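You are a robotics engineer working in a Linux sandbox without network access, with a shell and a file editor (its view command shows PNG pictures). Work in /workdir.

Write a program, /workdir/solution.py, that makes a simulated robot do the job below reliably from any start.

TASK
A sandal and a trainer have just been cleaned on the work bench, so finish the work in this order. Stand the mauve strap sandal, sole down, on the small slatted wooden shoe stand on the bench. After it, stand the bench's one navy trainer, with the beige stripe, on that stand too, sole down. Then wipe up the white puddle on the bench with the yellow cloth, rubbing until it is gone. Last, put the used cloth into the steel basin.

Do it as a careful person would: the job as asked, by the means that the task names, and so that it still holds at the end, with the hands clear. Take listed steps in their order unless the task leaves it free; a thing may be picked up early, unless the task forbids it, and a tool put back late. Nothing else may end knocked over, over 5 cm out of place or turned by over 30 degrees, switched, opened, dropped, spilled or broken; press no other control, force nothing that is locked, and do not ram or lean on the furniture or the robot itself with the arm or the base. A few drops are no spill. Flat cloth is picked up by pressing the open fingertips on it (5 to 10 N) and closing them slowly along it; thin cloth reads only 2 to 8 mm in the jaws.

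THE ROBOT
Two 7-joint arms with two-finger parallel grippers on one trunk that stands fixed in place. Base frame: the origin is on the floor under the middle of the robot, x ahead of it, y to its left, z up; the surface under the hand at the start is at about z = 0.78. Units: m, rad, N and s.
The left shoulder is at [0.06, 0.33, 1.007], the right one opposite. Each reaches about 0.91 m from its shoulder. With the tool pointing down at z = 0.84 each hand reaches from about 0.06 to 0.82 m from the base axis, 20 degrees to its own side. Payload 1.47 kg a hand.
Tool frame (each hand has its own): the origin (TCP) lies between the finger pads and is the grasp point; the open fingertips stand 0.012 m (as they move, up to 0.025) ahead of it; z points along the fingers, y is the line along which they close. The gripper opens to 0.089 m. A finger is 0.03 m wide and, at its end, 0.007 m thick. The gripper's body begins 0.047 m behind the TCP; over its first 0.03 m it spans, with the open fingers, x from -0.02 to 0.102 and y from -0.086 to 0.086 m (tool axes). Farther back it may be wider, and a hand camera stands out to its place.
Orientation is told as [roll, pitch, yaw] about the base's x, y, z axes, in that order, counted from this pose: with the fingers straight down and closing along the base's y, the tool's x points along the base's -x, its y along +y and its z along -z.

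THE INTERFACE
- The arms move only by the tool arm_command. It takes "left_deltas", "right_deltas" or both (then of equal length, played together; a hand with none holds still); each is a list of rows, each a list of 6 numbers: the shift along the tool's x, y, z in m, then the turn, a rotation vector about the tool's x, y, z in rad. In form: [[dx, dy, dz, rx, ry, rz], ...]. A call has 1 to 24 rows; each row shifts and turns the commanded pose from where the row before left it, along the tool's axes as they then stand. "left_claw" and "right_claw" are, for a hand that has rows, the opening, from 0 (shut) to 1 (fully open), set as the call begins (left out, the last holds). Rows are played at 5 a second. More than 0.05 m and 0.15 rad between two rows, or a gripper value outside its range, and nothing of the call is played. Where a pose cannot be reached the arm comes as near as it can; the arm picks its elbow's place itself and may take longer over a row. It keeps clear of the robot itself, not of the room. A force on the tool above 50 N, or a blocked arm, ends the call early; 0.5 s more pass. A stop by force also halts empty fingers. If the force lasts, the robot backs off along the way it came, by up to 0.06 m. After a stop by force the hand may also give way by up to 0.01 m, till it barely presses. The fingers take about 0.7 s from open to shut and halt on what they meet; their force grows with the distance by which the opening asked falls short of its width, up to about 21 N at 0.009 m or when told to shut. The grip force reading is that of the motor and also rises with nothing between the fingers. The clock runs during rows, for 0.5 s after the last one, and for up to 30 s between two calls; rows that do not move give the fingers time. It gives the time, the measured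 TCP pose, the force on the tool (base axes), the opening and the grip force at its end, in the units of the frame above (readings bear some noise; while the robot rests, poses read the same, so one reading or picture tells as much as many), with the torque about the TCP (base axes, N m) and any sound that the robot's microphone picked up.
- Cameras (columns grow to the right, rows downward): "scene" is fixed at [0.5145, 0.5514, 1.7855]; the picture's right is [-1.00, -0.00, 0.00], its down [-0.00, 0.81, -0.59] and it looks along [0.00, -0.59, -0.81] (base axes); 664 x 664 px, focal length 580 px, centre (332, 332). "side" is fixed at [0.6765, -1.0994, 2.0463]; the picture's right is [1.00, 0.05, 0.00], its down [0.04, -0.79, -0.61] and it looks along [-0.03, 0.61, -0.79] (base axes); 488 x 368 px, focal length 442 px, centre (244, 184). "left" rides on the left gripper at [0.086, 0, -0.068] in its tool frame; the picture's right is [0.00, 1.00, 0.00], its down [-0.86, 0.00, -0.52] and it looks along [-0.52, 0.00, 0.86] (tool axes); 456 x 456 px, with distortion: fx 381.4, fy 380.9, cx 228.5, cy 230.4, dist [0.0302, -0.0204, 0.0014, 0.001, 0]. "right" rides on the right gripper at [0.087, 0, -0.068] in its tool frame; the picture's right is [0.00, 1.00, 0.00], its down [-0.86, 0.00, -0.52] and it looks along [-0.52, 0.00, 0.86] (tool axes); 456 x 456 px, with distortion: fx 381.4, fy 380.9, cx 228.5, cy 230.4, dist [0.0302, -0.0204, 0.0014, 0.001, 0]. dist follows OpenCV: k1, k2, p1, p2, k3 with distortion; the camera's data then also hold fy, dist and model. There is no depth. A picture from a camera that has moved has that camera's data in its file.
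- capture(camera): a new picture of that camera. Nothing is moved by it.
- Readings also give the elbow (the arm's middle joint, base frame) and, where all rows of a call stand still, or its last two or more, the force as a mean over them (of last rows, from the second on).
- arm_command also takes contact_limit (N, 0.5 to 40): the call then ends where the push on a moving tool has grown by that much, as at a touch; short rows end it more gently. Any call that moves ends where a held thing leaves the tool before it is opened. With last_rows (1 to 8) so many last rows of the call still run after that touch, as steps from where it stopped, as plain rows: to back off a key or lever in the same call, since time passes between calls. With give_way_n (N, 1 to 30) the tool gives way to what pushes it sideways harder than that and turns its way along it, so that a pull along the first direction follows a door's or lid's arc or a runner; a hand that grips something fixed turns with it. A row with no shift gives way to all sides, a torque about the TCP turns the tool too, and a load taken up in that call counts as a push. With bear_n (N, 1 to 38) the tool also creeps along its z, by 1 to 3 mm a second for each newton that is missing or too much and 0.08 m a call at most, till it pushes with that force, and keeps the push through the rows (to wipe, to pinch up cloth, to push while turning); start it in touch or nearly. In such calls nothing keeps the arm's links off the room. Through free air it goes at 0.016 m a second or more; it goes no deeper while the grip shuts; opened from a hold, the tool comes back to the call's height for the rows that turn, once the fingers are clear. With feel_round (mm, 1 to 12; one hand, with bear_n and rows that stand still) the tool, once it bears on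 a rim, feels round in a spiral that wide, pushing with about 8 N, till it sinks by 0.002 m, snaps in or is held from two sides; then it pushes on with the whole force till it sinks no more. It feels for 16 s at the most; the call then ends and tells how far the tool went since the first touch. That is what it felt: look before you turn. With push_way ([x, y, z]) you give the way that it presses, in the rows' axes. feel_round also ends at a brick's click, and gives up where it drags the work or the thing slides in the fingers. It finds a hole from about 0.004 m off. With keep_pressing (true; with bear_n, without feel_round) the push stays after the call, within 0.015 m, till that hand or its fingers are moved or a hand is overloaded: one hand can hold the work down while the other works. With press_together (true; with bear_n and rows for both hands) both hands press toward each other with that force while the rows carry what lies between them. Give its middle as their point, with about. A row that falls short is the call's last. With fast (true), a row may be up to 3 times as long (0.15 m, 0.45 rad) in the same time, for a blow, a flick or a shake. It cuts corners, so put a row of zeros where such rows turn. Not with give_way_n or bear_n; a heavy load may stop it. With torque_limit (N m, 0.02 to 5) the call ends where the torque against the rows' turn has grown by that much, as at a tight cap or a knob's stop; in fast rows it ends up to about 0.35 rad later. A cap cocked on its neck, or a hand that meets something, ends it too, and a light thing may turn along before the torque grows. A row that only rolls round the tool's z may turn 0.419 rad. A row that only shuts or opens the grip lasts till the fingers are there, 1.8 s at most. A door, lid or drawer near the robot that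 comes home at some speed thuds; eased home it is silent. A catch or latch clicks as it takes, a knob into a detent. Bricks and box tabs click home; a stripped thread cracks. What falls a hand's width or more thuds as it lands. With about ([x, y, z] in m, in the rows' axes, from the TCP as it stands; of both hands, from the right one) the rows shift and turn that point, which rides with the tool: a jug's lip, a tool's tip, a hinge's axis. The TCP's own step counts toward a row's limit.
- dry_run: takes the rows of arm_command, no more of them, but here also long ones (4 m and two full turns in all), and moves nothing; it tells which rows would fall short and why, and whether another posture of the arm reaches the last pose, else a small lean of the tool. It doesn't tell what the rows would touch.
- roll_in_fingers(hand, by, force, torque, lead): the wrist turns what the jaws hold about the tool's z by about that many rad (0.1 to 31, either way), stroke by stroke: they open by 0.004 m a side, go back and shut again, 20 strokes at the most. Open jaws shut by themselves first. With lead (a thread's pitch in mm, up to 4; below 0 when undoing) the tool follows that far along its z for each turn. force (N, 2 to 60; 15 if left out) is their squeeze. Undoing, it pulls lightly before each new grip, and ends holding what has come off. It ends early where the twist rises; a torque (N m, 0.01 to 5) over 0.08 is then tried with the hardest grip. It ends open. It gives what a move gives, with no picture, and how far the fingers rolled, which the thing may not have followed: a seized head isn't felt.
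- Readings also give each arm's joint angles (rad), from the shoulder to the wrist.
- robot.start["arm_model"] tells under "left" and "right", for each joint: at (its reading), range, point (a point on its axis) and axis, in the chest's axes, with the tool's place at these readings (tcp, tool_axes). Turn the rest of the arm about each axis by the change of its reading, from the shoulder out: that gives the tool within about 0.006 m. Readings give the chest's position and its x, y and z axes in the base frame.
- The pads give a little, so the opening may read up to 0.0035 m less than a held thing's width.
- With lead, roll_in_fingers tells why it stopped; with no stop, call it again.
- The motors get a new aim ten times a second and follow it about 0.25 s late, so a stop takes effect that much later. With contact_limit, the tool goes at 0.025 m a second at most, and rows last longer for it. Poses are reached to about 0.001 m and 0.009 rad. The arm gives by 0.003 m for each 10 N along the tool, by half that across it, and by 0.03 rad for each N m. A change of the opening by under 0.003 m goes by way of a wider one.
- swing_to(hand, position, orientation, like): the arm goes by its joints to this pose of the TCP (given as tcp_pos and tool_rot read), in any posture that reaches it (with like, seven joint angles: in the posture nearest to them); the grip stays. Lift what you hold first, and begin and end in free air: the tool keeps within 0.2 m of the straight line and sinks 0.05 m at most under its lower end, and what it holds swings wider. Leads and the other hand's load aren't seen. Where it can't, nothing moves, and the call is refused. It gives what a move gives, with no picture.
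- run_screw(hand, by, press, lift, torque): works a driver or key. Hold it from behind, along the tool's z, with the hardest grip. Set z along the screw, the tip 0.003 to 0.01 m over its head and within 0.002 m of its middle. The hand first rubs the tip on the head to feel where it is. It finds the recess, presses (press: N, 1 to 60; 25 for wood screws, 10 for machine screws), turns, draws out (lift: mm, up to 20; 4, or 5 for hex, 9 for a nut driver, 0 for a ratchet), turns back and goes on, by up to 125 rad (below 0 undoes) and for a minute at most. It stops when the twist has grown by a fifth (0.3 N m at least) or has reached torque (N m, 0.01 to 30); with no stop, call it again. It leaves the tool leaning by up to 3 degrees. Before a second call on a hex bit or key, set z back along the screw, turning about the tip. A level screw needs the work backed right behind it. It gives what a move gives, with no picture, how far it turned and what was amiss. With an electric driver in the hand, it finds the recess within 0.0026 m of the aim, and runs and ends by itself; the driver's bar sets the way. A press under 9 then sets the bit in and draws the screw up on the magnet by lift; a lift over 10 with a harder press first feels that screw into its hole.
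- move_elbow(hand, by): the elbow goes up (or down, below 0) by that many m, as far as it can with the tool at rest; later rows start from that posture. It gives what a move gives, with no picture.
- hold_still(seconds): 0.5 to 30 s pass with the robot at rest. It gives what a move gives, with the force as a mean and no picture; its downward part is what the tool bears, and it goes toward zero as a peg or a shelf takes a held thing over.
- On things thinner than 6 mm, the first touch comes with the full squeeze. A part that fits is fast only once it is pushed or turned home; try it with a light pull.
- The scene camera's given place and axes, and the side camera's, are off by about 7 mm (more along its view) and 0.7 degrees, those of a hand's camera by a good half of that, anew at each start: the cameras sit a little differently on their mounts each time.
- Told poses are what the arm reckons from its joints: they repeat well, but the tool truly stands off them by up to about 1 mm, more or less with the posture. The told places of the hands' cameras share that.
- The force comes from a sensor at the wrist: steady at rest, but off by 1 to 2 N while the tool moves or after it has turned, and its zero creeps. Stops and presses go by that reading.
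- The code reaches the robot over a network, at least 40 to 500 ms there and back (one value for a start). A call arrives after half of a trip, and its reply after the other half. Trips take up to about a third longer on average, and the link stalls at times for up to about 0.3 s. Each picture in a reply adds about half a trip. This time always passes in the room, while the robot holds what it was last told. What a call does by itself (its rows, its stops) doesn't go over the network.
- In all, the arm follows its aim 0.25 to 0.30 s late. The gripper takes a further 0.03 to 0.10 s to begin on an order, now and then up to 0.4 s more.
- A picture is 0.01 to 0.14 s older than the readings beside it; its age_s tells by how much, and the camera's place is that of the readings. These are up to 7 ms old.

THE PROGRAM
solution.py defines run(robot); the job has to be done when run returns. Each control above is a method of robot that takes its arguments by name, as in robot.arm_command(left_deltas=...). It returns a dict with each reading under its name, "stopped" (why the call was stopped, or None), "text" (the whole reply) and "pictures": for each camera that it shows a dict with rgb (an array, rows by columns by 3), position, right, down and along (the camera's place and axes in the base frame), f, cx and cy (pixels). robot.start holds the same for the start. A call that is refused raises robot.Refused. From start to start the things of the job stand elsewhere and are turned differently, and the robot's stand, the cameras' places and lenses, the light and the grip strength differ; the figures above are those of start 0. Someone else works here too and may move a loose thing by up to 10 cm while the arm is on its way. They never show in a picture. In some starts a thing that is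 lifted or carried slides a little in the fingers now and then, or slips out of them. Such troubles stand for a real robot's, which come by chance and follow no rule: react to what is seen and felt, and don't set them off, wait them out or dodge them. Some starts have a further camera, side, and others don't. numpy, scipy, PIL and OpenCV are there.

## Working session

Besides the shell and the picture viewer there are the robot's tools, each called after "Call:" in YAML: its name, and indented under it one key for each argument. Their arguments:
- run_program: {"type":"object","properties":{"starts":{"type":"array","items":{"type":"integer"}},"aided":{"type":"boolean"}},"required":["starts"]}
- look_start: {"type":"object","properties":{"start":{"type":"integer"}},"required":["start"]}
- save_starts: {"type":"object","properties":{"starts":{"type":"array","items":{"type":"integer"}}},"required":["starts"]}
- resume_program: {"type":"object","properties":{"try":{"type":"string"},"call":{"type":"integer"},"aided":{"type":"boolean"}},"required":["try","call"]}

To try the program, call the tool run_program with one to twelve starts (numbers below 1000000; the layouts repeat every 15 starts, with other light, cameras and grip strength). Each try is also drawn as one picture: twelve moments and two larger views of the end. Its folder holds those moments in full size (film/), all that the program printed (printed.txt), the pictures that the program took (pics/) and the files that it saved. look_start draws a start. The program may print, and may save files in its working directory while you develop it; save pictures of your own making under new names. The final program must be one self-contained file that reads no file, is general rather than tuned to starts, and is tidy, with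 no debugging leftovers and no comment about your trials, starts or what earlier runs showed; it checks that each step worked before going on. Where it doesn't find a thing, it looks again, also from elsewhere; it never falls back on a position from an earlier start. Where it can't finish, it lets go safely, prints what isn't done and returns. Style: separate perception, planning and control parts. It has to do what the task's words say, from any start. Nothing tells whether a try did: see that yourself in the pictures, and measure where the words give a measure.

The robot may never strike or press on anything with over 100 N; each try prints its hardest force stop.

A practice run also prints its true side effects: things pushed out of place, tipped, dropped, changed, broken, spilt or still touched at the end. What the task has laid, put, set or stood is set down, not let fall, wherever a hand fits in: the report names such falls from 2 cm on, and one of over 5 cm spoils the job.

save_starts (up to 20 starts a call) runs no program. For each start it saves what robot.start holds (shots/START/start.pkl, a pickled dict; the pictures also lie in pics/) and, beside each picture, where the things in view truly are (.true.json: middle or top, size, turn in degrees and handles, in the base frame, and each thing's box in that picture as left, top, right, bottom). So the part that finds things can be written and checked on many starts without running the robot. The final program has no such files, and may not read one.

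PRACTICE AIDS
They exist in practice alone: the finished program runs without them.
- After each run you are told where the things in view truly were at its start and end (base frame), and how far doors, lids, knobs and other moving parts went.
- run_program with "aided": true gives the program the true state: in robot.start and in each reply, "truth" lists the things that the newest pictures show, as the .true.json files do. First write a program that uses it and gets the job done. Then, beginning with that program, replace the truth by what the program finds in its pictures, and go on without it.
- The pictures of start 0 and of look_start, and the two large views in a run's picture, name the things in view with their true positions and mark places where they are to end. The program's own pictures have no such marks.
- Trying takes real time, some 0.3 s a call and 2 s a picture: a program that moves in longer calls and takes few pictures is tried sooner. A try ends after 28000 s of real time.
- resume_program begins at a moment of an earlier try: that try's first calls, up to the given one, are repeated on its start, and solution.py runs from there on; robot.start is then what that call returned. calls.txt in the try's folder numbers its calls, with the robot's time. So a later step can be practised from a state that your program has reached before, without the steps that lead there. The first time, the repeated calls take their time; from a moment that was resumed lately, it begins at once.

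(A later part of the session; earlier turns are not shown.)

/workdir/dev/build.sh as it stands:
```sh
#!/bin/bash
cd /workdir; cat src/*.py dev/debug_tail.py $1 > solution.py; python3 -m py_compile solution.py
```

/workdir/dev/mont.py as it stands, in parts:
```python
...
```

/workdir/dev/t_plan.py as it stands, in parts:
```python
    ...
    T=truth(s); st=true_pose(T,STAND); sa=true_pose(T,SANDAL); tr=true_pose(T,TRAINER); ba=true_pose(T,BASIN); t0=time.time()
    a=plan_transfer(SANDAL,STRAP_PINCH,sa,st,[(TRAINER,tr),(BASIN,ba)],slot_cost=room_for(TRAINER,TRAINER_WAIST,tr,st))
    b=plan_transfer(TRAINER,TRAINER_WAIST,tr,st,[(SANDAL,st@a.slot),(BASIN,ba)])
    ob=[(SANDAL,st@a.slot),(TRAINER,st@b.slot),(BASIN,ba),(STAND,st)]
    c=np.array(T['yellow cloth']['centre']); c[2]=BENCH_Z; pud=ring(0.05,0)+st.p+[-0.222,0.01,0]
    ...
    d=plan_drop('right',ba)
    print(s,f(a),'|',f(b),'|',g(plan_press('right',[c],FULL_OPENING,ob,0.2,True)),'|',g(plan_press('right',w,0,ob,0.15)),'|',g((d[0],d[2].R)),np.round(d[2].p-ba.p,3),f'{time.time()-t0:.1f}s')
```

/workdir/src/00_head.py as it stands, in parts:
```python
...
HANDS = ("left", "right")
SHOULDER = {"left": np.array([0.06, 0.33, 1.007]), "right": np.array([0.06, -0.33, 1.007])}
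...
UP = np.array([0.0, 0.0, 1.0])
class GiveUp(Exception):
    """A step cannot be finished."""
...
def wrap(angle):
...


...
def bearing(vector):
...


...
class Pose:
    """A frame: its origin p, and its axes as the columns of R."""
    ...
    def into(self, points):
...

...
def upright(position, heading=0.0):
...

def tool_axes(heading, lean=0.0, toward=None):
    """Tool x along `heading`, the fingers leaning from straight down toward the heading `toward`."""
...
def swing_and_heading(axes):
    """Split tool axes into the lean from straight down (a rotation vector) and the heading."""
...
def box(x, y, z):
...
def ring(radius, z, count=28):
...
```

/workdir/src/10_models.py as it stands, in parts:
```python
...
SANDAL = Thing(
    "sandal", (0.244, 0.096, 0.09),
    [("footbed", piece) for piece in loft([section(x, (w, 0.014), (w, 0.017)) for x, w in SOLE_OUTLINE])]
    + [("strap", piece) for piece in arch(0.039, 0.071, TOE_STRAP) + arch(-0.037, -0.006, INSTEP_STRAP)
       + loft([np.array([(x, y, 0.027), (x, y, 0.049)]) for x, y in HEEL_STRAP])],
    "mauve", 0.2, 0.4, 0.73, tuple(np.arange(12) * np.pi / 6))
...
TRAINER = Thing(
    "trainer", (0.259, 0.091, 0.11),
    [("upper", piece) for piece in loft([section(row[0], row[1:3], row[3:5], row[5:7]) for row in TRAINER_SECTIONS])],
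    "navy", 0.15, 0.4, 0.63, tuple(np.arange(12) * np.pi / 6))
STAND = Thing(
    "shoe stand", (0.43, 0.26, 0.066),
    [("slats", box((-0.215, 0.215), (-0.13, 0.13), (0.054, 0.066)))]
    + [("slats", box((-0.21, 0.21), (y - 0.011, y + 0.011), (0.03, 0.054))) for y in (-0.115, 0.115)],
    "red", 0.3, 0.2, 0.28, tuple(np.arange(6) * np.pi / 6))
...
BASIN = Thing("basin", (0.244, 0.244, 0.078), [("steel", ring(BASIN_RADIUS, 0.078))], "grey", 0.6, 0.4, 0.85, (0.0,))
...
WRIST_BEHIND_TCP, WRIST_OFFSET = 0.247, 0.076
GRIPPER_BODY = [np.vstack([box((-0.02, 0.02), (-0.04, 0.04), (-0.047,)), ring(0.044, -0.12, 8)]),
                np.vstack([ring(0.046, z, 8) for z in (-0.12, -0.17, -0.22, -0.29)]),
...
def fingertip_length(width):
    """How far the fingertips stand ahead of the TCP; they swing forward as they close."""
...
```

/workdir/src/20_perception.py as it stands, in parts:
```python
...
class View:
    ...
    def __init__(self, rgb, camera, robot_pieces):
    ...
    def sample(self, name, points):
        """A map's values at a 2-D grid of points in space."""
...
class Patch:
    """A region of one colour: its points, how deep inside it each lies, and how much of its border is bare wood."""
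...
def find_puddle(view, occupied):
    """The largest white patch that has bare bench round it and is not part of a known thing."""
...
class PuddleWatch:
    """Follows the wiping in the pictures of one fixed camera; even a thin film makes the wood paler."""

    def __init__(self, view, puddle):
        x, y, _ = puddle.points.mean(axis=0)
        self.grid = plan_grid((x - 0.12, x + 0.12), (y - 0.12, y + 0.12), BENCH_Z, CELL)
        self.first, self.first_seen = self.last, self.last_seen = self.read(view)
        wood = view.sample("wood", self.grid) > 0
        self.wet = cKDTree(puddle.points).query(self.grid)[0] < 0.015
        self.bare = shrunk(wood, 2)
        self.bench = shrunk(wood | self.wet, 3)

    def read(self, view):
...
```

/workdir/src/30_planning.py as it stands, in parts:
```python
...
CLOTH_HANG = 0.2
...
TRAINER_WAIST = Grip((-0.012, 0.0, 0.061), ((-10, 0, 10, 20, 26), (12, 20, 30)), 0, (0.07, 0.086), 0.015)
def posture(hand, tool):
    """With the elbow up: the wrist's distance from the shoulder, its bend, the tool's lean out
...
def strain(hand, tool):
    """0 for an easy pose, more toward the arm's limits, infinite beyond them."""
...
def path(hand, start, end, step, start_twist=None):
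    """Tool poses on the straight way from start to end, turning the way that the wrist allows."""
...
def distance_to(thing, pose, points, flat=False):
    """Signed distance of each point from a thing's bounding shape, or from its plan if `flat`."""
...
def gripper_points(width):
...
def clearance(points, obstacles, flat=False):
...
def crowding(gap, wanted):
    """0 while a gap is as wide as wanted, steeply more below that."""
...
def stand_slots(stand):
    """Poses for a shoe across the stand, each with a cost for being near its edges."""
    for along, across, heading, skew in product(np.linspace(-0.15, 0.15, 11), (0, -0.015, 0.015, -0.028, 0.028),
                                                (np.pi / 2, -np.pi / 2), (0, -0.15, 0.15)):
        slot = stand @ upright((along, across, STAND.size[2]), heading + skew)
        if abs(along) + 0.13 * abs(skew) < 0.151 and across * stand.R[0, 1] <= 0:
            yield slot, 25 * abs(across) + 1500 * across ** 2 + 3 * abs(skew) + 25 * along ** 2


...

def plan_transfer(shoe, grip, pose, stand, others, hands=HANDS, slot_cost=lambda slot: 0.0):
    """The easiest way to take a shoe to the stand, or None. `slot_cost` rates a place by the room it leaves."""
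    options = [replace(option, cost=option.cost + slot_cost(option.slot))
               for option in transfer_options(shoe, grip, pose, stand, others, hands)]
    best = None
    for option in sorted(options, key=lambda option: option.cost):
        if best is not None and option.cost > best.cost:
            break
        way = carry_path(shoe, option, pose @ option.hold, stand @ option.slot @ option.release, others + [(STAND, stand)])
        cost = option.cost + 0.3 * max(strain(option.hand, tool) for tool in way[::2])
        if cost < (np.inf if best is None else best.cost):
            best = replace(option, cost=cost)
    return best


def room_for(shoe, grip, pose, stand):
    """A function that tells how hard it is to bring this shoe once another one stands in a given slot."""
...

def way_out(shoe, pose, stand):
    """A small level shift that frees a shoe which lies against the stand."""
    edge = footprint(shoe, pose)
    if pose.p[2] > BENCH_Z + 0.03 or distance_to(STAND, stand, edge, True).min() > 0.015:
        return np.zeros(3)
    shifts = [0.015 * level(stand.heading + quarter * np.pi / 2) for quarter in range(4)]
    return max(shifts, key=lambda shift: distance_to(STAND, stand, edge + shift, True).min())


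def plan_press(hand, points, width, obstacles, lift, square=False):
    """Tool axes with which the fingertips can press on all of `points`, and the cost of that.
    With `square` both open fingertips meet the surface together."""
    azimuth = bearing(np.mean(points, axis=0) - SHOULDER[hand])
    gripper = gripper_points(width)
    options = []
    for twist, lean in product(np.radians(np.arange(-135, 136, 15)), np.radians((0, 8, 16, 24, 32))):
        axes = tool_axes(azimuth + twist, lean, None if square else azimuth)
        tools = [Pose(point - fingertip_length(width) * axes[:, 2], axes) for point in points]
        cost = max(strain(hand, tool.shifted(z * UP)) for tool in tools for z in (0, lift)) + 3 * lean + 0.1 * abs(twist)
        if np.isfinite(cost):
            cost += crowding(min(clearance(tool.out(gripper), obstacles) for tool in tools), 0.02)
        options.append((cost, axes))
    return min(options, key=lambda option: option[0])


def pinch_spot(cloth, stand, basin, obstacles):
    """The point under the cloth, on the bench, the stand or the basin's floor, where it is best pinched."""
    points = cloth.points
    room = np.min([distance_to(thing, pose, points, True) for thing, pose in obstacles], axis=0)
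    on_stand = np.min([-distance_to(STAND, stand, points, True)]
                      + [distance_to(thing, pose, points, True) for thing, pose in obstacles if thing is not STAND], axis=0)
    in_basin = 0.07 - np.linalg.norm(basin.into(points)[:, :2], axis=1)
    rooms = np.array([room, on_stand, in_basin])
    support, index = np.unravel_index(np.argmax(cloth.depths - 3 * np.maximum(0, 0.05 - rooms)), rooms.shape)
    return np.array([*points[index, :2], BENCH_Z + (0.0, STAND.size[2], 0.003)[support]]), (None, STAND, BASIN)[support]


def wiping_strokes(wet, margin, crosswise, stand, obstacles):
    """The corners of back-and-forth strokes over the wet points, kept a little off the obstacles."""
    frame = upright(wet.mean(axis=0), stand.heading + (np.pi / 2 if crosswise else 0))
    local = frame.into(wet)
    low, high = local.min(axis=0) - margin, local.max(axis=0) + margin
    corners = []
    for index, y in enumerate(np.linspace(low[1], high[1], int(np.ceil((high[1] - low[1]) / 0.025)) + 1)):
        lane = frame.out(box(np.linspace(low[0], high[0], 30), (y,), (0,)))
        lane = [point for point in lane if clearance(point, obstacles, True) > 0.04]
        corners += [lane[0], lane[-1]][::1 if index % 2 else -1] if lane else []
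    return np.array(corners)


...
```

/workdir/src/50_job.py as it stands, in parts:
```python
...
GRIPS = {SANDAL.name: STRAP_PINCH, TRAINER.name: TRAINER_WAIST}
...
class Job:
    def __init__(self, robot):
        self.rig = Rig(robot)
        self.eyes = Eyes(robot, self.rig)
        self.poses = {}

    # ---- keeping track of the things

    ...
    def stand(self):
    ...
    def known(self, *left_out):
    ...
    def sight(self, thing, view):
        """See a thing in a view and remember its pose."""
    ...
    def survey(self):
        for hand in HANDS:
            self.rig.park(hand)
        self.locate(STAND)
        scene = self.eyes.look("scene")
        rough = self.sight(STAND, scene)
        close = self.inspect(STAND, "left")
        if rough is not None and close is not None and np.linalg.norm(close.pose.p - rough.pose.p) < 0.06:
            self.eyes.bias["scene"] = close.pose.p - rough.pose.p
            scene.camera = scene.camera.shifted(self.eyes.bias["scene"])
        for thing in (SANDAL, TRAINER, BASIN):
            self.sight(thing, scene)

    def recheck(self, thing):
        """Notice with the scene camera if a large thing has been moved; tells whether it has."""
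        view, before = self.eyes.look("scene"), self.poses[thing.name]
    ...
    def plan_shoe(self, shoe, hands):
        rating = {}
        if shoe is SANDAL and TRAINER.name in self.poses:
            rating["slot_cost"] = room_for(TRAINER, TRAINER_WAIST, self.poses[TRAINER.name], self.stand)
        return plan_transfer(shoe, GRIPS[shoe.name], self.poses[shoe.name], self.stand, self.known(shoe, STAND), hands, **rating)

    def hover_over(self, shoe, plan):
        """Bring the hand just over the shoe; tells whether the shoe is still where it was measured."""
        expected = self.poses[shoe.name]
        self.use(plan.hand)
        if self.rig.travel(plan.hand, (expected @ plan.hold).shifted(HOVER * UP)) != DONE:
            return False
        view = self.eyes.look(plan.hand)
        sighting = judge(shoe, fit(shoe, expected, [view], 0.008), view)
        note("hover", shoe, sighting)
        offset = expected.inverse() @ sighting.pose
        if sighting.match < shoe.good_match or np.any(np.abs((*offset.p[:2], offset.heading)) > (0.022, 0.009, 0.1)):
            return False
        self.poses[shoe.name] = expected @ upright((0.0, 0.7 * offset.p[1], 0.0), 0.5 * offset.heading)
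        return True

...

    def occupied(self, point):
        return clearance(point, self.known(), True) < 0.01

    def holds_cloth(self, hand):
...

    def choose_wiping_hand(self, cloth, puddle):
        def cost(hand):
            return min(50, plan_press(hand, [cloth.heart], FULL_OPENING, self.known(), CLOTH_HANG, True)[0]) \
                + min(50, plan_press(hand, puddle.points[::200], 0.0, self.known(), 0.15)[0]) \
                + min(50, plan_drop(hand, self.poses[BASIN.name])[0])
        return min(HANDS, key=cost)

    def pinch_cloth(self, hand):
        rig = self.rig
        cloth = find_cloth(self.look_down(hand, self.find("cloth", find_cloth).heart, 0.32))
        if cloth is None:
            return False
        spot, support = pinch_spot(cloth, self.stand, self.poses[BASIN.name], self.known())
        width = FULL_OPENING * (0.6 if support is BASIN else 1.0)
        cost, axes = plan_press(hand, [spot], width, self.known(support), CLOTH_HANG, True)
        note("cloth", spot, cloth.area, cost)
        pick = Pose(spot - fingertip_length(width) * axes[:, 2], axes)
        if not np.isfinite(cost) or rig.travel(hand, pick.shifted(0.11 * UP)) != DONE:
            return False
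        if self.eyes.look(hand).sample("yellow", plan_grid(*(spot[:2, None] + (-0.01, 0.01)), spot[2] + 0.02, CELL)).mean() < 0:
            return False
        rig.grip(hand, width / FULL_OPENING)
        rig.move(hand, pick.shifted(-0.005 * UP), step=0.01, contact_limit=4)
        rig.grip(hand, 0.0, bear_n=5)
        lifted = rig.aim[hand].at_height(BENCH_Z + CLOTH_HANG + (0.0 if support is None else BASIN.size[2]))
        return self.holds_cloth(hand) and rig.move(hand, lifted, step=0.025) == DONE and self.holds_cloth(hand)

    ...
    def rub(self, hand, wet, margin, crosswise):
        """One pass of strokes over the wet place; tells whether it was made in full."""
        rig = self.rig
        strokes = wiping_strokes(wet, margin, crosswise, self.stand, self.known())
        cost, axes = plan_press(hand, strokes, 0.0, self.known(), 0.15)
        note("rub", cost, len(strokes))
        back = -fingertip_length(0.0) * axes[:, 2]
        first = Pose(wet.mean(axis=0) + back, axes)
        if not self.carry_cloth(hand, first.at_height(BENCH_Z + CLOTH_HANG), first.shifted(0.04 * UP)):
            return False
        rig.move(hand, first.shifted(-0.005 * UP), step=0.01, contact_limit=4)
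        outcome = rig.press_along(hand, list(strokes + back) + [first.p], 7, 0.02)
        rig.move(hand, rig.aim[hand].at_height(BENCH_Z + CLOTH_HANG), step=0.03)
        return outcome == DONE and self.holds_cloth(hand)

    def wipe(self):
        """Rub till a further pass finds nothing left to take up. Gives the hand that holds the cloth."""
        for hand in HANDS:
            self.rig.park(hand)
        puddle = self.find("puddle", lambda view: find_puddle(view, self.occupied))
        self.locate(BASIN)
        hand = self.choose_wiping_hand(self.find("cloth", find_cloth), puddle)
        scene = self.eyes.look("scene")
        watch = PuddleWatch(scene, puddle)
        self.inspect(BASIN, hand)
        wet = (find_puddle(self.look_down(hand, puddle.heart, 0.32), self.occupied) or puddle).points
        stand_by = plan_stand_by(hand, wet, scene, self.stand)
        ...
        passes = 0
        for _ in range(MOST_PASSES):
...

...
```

View /workdir/view/m.png

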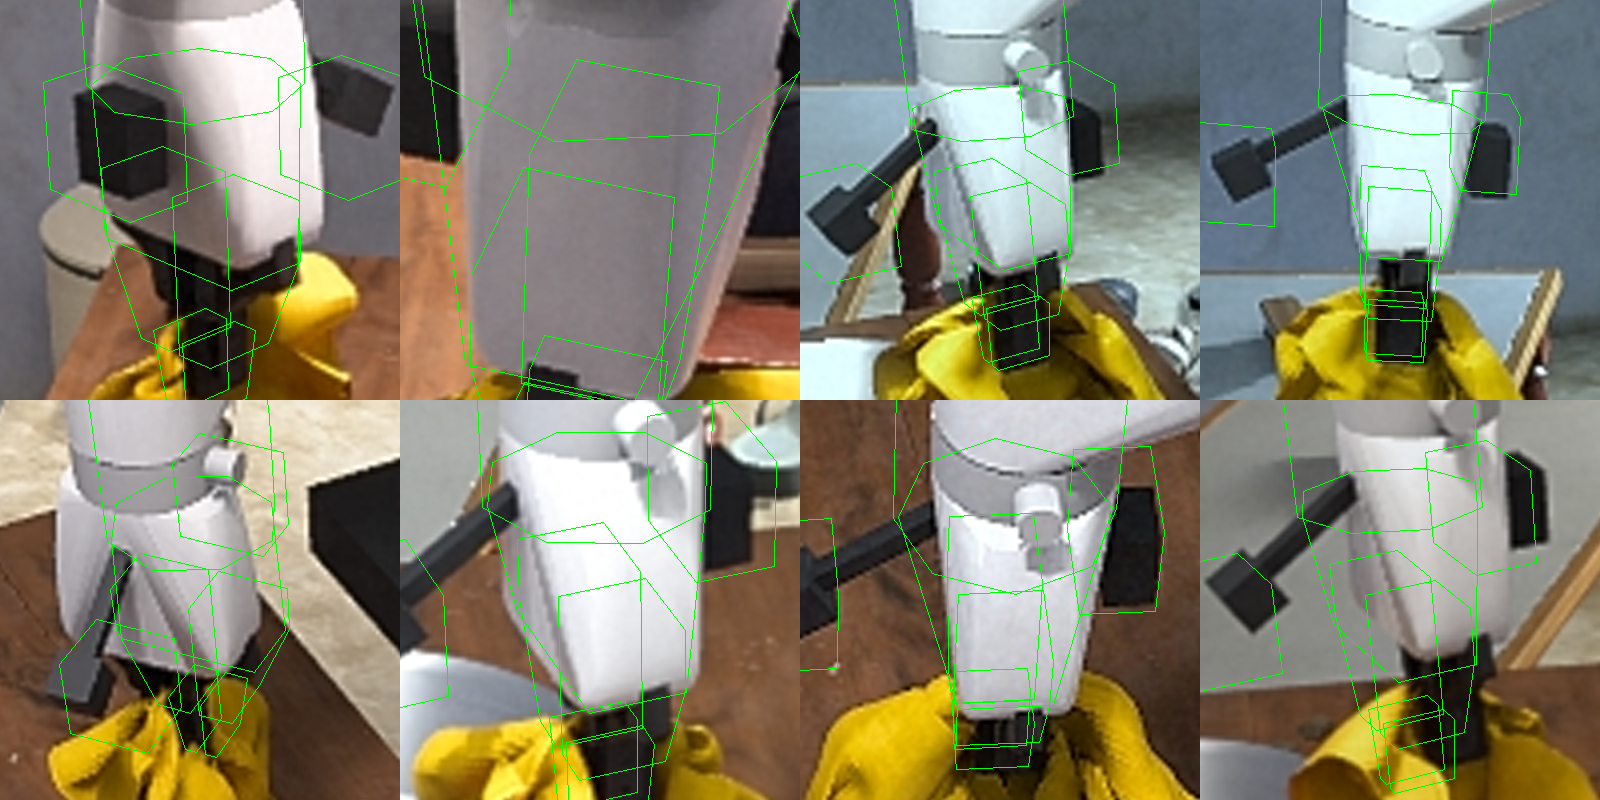

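```bash
cd /workdir && python3 - <<'E'
p='src/10_models.py'; s=open(p).read()
s=s.replace("GRIPPER_BODY = [np.vstack([box((-0.02, 0.02), (-0.04, 0.04), (-0.047,)), ring(0.044, -0.12, 8)]),",
"GRIPPER_BODY = [np.vstack([box((-0.022, 0.022), (-0.06, 0.0, 0.06), (-0.047, -0.07, -0.095)), ring(0.046, -0.12, 8)]),")
open(p,'w').write(s)
p='src/30_planning.py'; s=open(p).read()
s=s.replace("for tool in tools), 0.02)\n        options.append((cost, axes))","for tool in tools), 0.03)\n        options.append((cost, axes))")
s=s.replace("if clearance(point, obstacles, True) > 0.04]","if clearance(point, obstacles, True) > 0.045]")
open(p,'w').write(s)
p='src/20_perception.py'; s=open(p).read()
s=s.replace('''    def __init__(self, view, puddle):''','''    def __init__(self, view, puddle, occupied):''')
s=s.replace('''        wood = view.sample("wood", self.grid) > 0
        self.wet =''','''        wood = (view.sample("wood", self.grid) > 0) & ~occupied(self.grid)
        self.wet =''')
open(p,'w').write(s)
p='src/50_job.py'; s=open(p).read()
s=s.replace('''    def occupied(self, point):
        return clearance(point, self.known(), True) < 0.01
''','''    def occupied(self, points):
        return np.min([distance_to(thing, pose, points, True) for thing, pose in self.known()], axis=0) < 0.02
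''').replace("PuddleWatch(scene, puddle)","PuddleWatch(scene, puddle, self.occupied)")
open(p,'w').write(s)
E
python3 - <<'E'
import pickle,sys,numpy as np
sys.path.insert(0,'/workdir/dev')
from common import *
for sx,sy in ((0.708,-0.075),(0.607,0.225),(0.857,0.075),(0.707,-0.175),(0.707,0.225),(0.857,-0.025)):
  st=upright((sx,sy,0.78),np.pi/2); tr=upright((sx-0.003,sy-0.03,0.846),0.03); sa=upright((sx,sy+0.14,0.846),0)
  ob=[(STAND,st),(TRAINER,tr),(SANDAL,sa)]
  wet=ring(0.05,0.78)+[sx-0.222,sy+0.012,0]
  for h in HANDS:
   out=[]
   for m,cw in ((-0.015,0),(0,1),(0.01,0)):
    w=wiping_strokes(wet,m,cw,st,ob); c,ax=plan_press(h,w,0,ob,0.15)
    sw,hd=swing_and_heading(ax); out+=[f'c{c:.2f} lean{np.degrees(np.linalg.norm(sw)):.0f} hd{np.degrees(hd):.0f} cl{min(clearance(Pose(p-0.025*ax[:,2],ax).out(gripper_points(0)),ob) for p in w):.3f} |']
   print(sx,sy,h,*out)
E
cd dev; python3 t_plan.py
```

```text
0.708 -0.075 left c2.55 lean24 hd-148 cl0.025 | c3.54 lean24 hd-148 cl0.015 | c2.89 lean24 hd-134 cl0.020 |
0.708 -0.075 right c2.65 lean16 hd137 cl0.016 | c3.37 lean24 hd137 cl0.018 | c2.78 lean16 hd138 cl0.016 |
0.607 0.225 left c3.25 lean16 hd-136 cl0.019 | c4.77 lean16 hd-136 cl0.009 | c3.56 lean16 hd-137 cl0.019 |
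0.607 0.225 right c3.37 lean24 hd135 cl0.013 | c5.47 lean24 hd135 cl0.003 | c3.38 lean24 hd151 cl0.014 |
0.857 0.075 left c2.29 lean16 hd-143 cl0.019 | c3.01 lean24 hd-143 cl0.022 | c2.49 lean16 hd-143 cl0.018 |
0.857 0.075 right c2.04 lean24 hd141 cl0.027 | c2.87 lean24 hd141 cl0.017 | c2.22 lean24 hd142 cl0.027 |
0.707 -0.175 left c2.47 lean16 hd-139 cl0.013 | c3.67 lean24 hd-139 cl0.012 | c2.81 lean24 hd-140 cl0.019 |
0.707 -0.175 right c2.61 lean16 hd141 cl0.020 | c4.40 lean16 hd142 cl0.008 | c2.74 lean16 hd142 cl0.020 |
0.707 0.225 left c2.67 lean16 hd-87 cl0.015 | c4.06 lean16 hd-147 cl0.012 | c2.75 lean16 hd-88 cl0.015 |
0.707 0.225 right c2.66 lean24 hd143 cl0.017 | c4.01 lean32 hd143 cl0.015 | c2.79 lean24 hd159 cl0.018 |
0.857 -0.025 left c2.08 lean16 hd-136 cl0.016 | c2.88 lean24 hd-151 cl0.022 | c2.26 lean16 hd-136 cl0.016 |
0.857 -0.025 right c2.30 lean24 hd134 cl0.026 | c3.01 lean24 hd134 cl0.018 | c2.39 lean24 hd89 cl0.024 |
0 l hd 180 ln  10>  10 slot [-0.12  0.  ] -90 c1.8 | r hd   0 ln  -0>  -0 slot [0.03 0.  ] 90 c0.8 | 0.4 0 128 | 3.0 16 146 | 0.7 20 -15 [-0.007  0.002  0.045] 1.6s
1 l hd 180 ln  -0>  -0 slot [-0.12  0.  ] -90 c1.8 | l hd   0 ln  -0>  -0 slot [0.03 0.  ] 90 c0.7 | 0.2 0 142 | 2.9 16 151 | 0.7 20 6 [-0.007 -0.001  0.045] 1.5s
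2 l hd 180 ln  10>  30 slot [-0.15  0.  ] -90 c3.3 | r hd   0 ln  -0>  -0 slot [0.03 0.  ] 90 c0.7 | 0.6 0 -59 | 3.2 16 142 | 1.4 30 -20 [-0.009  0.003  0.047] 1.9s
3 l hd 180 ln  10>  20 slot [-0.12  0.  ] -90 c2.3 | r hd   0 ln  -0>  -0 slot [0.03 0.  ] 90 c0.7 | 0.6 0 54 | 3.7 16 136 | 0.0 0 -21 [0.   0.   0.04] 2.2s
4 l hd 180 ln  10>  30 slot [-0.12  0.  ] -90 c3.6 | r hd  -0 ln -20> -20 slot [0.06 0.  ] 90 c1.4 | 0.5 0 138 | 2.9 24 139 | 0.0 0 -7 [0.   0.   0.04] 1.4s
5 l hd 180 ln  30>  48 slot [-0.15  0.  ] -90 c9.1 | r hd   0 ln -26> -26 slot [ 0.15  -0.015] 90 c3.9 | 1.1 0 150 | 2.0 16 104 | 0.4 10 -7 [-0.003  0.     0.043] 1.1s
6 l hd 180 ln  -0>  -0 slot [0.06 0.  ] -90 c2.0 | l hd   0 ln  -0>  -0 slot [-0.09  0.  ] 90 c0.7 | 0.2 0 142 | 3.6 24 151 | 1.2 25 12 [-0.008 -0.002  0.045] 1.6s
7 l hd   0 ln -10> -20 slot [-0.15  0.  ] 90 c2.5 | r hd   0 ln  -0>  -0 slot [0.03 0.  ] 90 c0.7 | 0.6 0 -59 | 3.2 16 142 | 2.2 40 -19 [-0.012  0.004  0.065] 2.9s
8 l hd 180 ln  30>  48 slot [ 0.03  -0.015] -99 c10.6 | l hd   0 ln -26> -26 slot [-0.15  -0.015] 90 c3.9 | 0.3 0 129 | 3.3 32 142 | 1.1 25 5 [-0.008 -0.001  0.045] 1.3s
9 l hd 180 ln  10>  10 slot [-0.15  0.  ] -90 c2.3 | l hd   0 ln  -0>  -0 slot [0. 0.] 90 c0.6 | 0.2 0 134 | 2.7 24 129 | 0.8 20 6 [-0.007 -0.001  0.045] 1.6s
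10 l hd   0 ln  -0>  -0 slot [-0.12  0.  ] 90 c1.8 | r hd   0 ln  -0>  -0 slot [0.03 0.  ] 90 c0.8 | 0.4 0 128 | 3.0 16 146 | 0.8 20 -13 [-0.007  0.002  0.045] 1.8s
11 l hd   0 ln -10> -10 slot [-0.15  0.  ] 90 c2.2 | r hd   0 ln -10> -10 slot [0. 0.] 90 c0.9 | 0.5 0 134 | 2.8 16 108 | 0.0 0 -11 [0.   0.   0.04] 2.2s
12 l hd 180 ln  20>  20 slot [-0.12  0.  ] -90 c2.4 | l hd   0 ln  -0>  -0 slot [0.03 0.  ] 90 c0.7 | 0.2 0 142 | 2.9 16 151 | 0.3 5 7 [-0.002 -0.     0.042] 1.1s
13 l hd 180 ln  -0>  -0 slot [0.06 0.  ] -90 c1.7 | l hd   0 ln  -0>  -0 slot [-0.09  0.  ] 90 c0.7 | 0.2 0 134 | 3.3 24 146 | 0.6 15 2 [-0.005 -0.     0.044] 1.5s
14 l hd   0 ln -10> -10 slot [-0.15  0.  ] 90 c2.2 | r hd   0 ln -10> -10 slot [0. 0.] 90 c0.9 | 0.5 0 134 | 2.8 16 108 | 1.5 30 -20 [-0.009  0.003  0.047] 1.4s
```

```bash
cd /workdir && python3 - <<'E'
p='src/30_planning.py'; s=open(p).read()
a=s.index('def plan_press('); b=s.index('def pinch_spot(')
s=s[:a]+'''def plan_press(hand, points, width, obstacles, lift, facing=None):
    """The cost, and the tool axes, of pressing the fingertips on each of `points`. The tool leans
    between outward and the heading `facing`; without one, only so that both fingertips meet the surface."""
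    points = np.array(points)
    extremes = points[np.unique([points[:, :2].argmin(axis=0), points[:, :2].argmax(axis=0)])]
    azimuth = bearing(points.mean(axis=0) - SHOULDER[hand])
    gripper = gripper_points(width) - (0, 0, fingertip_length(width))
    towards = [None] if facing is None else azimuth + wrap(facing - azimuth) * np.array([0.0, 0.5, 1.0])
    options = []
    for twist, lean, toward in product(np.radians(np.arange(-135, 136, 15)), np.radians((0, 8, 16, 24, 32)), towards):
        axes = tool_axes(azimuth + twist, lean, toward)
        tips = extremes - fingertip_length(width) * axes[:, 2]
        cost = max(strain(hand, Pose(tip + z * UP, axes)) for tip in tips for z in (0, lift)) + 2.5 * lean + 0.1 * abs(twist)
        if np.isfinite(cost):
            cost += 2 * crowding(clearance(points[:, None] + gripper @ axes.T, obstacles), 0.03)
        options.append((cost, axes))
    return min(options, key=lambda option: option[0])


def along_strokes(corners):
    return np.vstack([np.linspace(a, b, 5) for a, b in zip(corners, corners[1:])])


'''+s[b:]
open(p,'w').write(s)
p='src/50_job.py'; s=open(p).read()
s=s.replace("self.known(), CLOTH_HANG, True)","self.known(), CLOTH_HANG)").replace("self.known(support), CLOTH_HANG, True)","self.known(support), CLOTH_HANG)")
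s=s.replace("plan_press(hand, puddle.points[::200], 0.0, self.known(), 0.15)","self.plan_rub(hand, puddle.points[::50])")
s=s.replace("cost, axes = plan_press(hand, strokes, 0.0, self.known(), 0.15)","cost, axes = self.plan_rub(hand, along_strokes(strokes))")
s=s.replace('''    def choose_wiping_hand(''','''    def plan_rub(self, hand, points):
        return plan_press(hand, points, 0.0, self.known(), CLOTH_HANG, bearing(self.stand.p - points.mean(axis=0)))

    def choose_wiping_hand(''')
open(p,'w').write(s)
E
python3 - <<'E'
import pickle,sys,numpy as np
sys.path.insert(0,'/workdir/dev')
from common import *
for sx,sy in ((0.708,-0.075),(0.607,0.225),(0.857,0.075),(0.707,-0.175),(0.707,0.225),(0.857,-0.025),(0.607,0.125),(0.657,-0.125)):
  st=upright((sx,sy,0.78),np.pi/2); tr=upright((sx-0.003,sy-0.03,0.846),0.03); sa=upright((sx,sy+0.14,0.846),0)
  ob=[(STAND,st),(TRAINER,tr),(SANDAL,sa)]
  wet=ring(0.05,0.78)+[sx-0.222,sy+0.012,0]
  for h in HANDS[1:]:
   out=[]; t0=time.time()
   for m,cw in ((-0.015,0),(0,1),(0.01,0)):
    w=along_strokes(wiping_strokes(wet,m,cw,st,ob)); c,ax=plan_press(h,w,0,ob,0.2,0.0)
    sw,hd=swing_and_heading(ax); out+=[f'c{c:.2f} lean{np.degrees(np.linalg.norm(sw)):.0f} to {np.degrees(bearing(ax[:,2])):.0f} hd{np.degrees(hd):.0f} cl{min(clearance(Pose(p-0.025*ax[:,2],ax).out(gripper_points(0)),ob) for p in w):.3f} {np.round(posture(h,Pose(w.mean(0)-0.025*ax[:,2],ax))[1:3],2)}|']
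   print(sx,sy,h,*out,round(time.time()-t0,1))
E
```

```text
0.708 -0.075 right c2.57 lean24 to 16 hd137 cl0.029 [0.02 0.14]| c2.86 lean24 to -0 hd152 cl0.029 [0.12 0.26]| c2.65 lean24 to 16 hd138 cl0.029 [0.01 0.14]| 1.8
0.607 0.225 right c1.78 lean24 to 0 hd90 cl0.028 [0.64 0.39]| c2.00 lean24 to 0 hd150 cl0.029 [0.65 0.39]| c2.30 lean24 to 31 hd151 cl0.028 [0.34 0.24]| 1.5
0.857 0.075 right c1.89 lean24 to 36 hd141 cl0.027 [0.35 0.  ]| c2.52 lean24 to 18 hd141 cl0.023 [0.4  0.14]| c2.08 lean24 to 18 hd142 cl0.031 [0.37 0.15]| 1.3
0.707 -0.175 right c2.72 lean24 to 10 hd81 cl0.025 [-0.05  0.09]| c3.21 lean24 to 0 hd142 cl0.025 [-0.    0.19]| c2.85 lean24 to -0 hd82 cl0.025 [-0.01  0.19]| 1.6
0.707 0.225 right c1.96 lean24 to 26 hd143 cl0.031 [0.43 0.21]| c2.72 lean32 to 27 hd143 cl0.030 [0.22 0.28]| c2.91 lean32 to 27 hd69 cl0.031 [0.2  0.29]| 1.2
0.857 -0.025 right c2.14 lean24 to 14 hd88 cl0.027 [0.26 0.12]| c2.35 lean24 to -0 hd149 cl0.029 [0.34 0.23]| c2.29 lean24 to 15 hd134 cl0.028 [0.24 0.12]| 2.9
0.607 0.125 right c2.08 lean16 to 0 hd145 cl0.021 [0.55 0.24]| c2.26 lean24 to 0 hd160 cl0.029 [0.44 0.38]| c2.27 lean24 to 0 hd146 cl0.035 [0.44 0.38]| 1.9
0.657 -0.125 right c2.69 lean24 to 15 hd134 cl0.029 [-0.06  0.13]| c2.97 lean24 to 0 hd150 cl0.029 [0.04 0.25]| c2.90 lean24 to 0 hd91 cl0.027 [0.04 0.26]| 2.3
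```

```bash
cd /workdir && python3 - <<'E'
p='src/30_planning.py'; s=open(p).read()
s=s.replace("3 * abs(skew) + 25 * along ** 2","3 * abs(skew) + 15 * max(0, abs(along) - 0.12)")
s=s.replace("np.linspace(-0.15, 0.15, 11), (0, -0.015","np.array([-15, -13, -10, -6, -2, 2, 6, 10, 13, 15]) / 100, (0, -0.015")
s=s.replace('''def plan_transfer(shoe, grip, pose, stand, others, hands=HANDS, slot_cost=lambda slot: 0.0):
    """The easiest way to take a shoe to the stand, or None. `slot_cost` rates a place by the room it leaves."""
    options = [replace(option, cost=option.cost + slot_cost(option.slot))''','''def plan_transfer(shoe, grip, pose, stand, others, hands=HANDS, hindrances=()):
    """The easiest way to take a shoe to the stand, or None. `hindrances` rate how a slot hampers later work."""
    options = [replace(option, cost=option.cost + sum(rate(option.slot) for rate in hindrances))''')
s=s.replace('''def way_out(''','''def room_to_wipe(shoe, puddle, stand):
    """A function that tells how much this shoe, in a given slot, crowds the hand that wipes."""
    wet = stand.into(puddle.points[::40])
    return lambda slot: 1.5 * crowding(distance_to(shoe, slot, wet, True).min(), 0.1)


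def way_out(''')
open(p,'w').write(s)
p='src/50_job.py'; s=open(p).read()
a=s.index('        rating = {}'); b=s.index('    def hover_over(')
s=s[:a]+'''        hindrances = []
        if shoe is SANDAL and TRAINER.name in self.poses:
            hindrances.append(room_for(TRAINER, TRAINER_WAIST, self.poses[TRAINER.name], self.stand))
        if self.puddle is not None:
            hindrances.append(room_to_wipe(shoe, self.puddle, self.stand))
        return plan_transfer(shoe, GRIPS[shoe.name], self.poses[shoe.name], self.stand, self.known(shoe, STAND),
                             hands, hindrances)

'''+s[b:]
s=s.replace("        self.poses = {}\n","        self.poses = {}\n        self.puddle = None\n")
s=s.replace('''            self.sight(thing, scene)

    def recheck''','''            self.sight(thing, scene)
        self.puddle = find_puddle(scene, self.occupied)

    def recheck''')
open(p,'w').write(s)
p='dev/t_plan.py'; s=open(p).read()
s=s.replace("; t0=time.time()\n","; t0=time.time(); pd=Patch(np.repeat(ring(0.05,0)+st.p+[-0.222,0.01,0],40,0),None,1)\n",1)
s=s.replace("slot_cost=room_for(TRAINER,TRAINER_WAIST,tr,st))","hindrances=[room_for(TRAINER,TRAINER_WAIST,tr,st),room_to_wipe(SANDAL,pd,st)])").replace("(BASIN,ba)])\n    ob","(BASIN,ba)],hindrances=[room_to_wipe(TRAINER,pd,st)])\n    ob")
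s=s.replace("ob,0.2,True)","ob,0.2)").replace("plan_press('right',w,0,ob,0.15)","plan_press('right',along_strokes(w),0,ob,0.2,0.0)")
open(p,'w').write(s)
E
cd dev; python3 t_plan.py | cut -c1-150
cat > shoes_only.py <<'E'

def _stop(self): raise GiveUp('(dev) shoes only')
Job.wipe = _stop
E
./build.sh dev/shoes_only.py
```

```text
0 l hd 180 ln  10>  10 slot [-0.15  0.  ] -90 c1.9 | r hd   0 ln  -0>  -0 slot [0.13 0.  ] 90 c1.2 | 0.5 0 143 | 2.0 16 161 | 0.7 20 -15 [-0.007  0.00
1 l hd 180 ln  -0>  -0 slot [-0.15  0.  ] -90 c1.8 | l hd   0 ln  -0>  -0 slot [0.13 0.  ] 90 c1.2 | 0.2 0 142 | 1.5 16 166 | 0.7 20 6 [-0.007 -0.001 
2 l hd 180 ln  10>  30 slot [-0.15  0.  ] -90 c3.3 | r hd   0 ln  -0>  -0 slot [ 0.13 -0.  ] 90 c1.2 | 0.8 0 136 | 2.3 16 112 | 1.4 30 -20 [-0.009  0.
3 l hd 180 ln  10>  10 slot [-0.15  0.  ] -90 c2.3 | r hd   0 ln  -0>  -0 slot [ 0.13 -0.  ] 90 c1.2 | 0.8 0 144 | 2.2 16 151 | 0.0 0 -21 [0.   0.   0
4 l hd 180 ln  10>  30 slot [-0.15  0.  ] -90 c3.7 | r hd   0 ln -10> -10 slot [0.13 0.  ] 90 c1.7 | 0.5 0 138 | 1.9 16 155 | 0.0 0 -7 [0.   0.   0.04
5 l hd 180 ln  30>  48 slot [-0.13  0.  ] -99 c8.9 | r hd   0 ln -26> -26 slot [ 0.15  -0.015] 90 c3.9 | 1.5 0 150 | 2.0 16 150 | 0.4 10 -7 [-0.003  0
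6 l hd 180 ln  -0>  -0 slot [0.13 0.  ] -90 c1.9 | l hd   0 ln  -0>  -0 slot [-0.15  0.  ] 90 c1.1 | 0.2 0 142 | 1.5 16 166 | 1.2 25 12 [-0.008 -0.002
7 l hd   0 ln -10> -20 slot [-0.15  0.  ] 90 c2.5 | r hd   0 ln  -0>  -0 slot [ 0.13 -0.  ] 90 c1.2 | 0.8 0 136 | 2.3 16 112 | 2.2 40 -19 [-0.012  0.0
8 l hd 180 ln  30>  48 slot [ 0.02  -0.015] -99 c12.7 | l hd   0 ln -26> -26 slot [-0.15  0.  ] 90 c4.0 | 0.5 8 54 | 3.0 32 67 | 1.1 25 5 [-0.008 -0.0
9 l hd 180 ln  10>  10 slot [-0.15  0.  ] -90 c2.2 | l hd   0 ln -10> -10 slot [0.13 0.  ] 90 c1.5 | 0.2 0 134 | 3.0 32 84 | 0.8 20 6 [-0.007 -0.001  
10 l hd   0 ln  -0>  -0 slot [-0.15  0.  ] 90 c1.9 | r hd   0 ln  -0>  -0 slot [0.13 0.  ] 90 c1.2 | 0.5 0 143 | 2.0 16 161 | 0.8 20 -13 [-0.007  0.00
11 l hd   0 ln -10> -10 slot [-0.15  0.  ] 90 c2.1 | r hd   0 ln  -0>  -0 slot [0.13 0.  ] 90 c1.2 | 0.5 0 134 | 2.1 16 153 | 0.0 0 -11 [0.   0.   0.0
12 l hd 180 ln  20>  20 slot [0.13 0.  ] -90 c2.3 | l hd   0 ln  -0>  -0 slot [-0.15  0.  ] 90 c1.1 | 0.2 0 142 | 1.5 16 166 | 0.3 5 7 [-0.002 -0.    
13 l hd 180 ln  -0>  -0 slot [-0.15  0.  ] -90 c1.8 | l hd   0 ln  -0>  -0 slot [0.13 0.  ] 90 c1.1 | 0.2 0 134 | 1.5 16 161 | 0.6 15 2 [-0.005 -0.   
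14 l hd   0 ln -10> -10 slot [-0.15  0.  ] 90 c2.2 | r hd   0 ln  -0>  -0 slot [0.13 0.  ] 90 c1.2 | 0.5 0 134 | 2.1 16 153 | 1.5 30 -20 [-0.009  0.00
```

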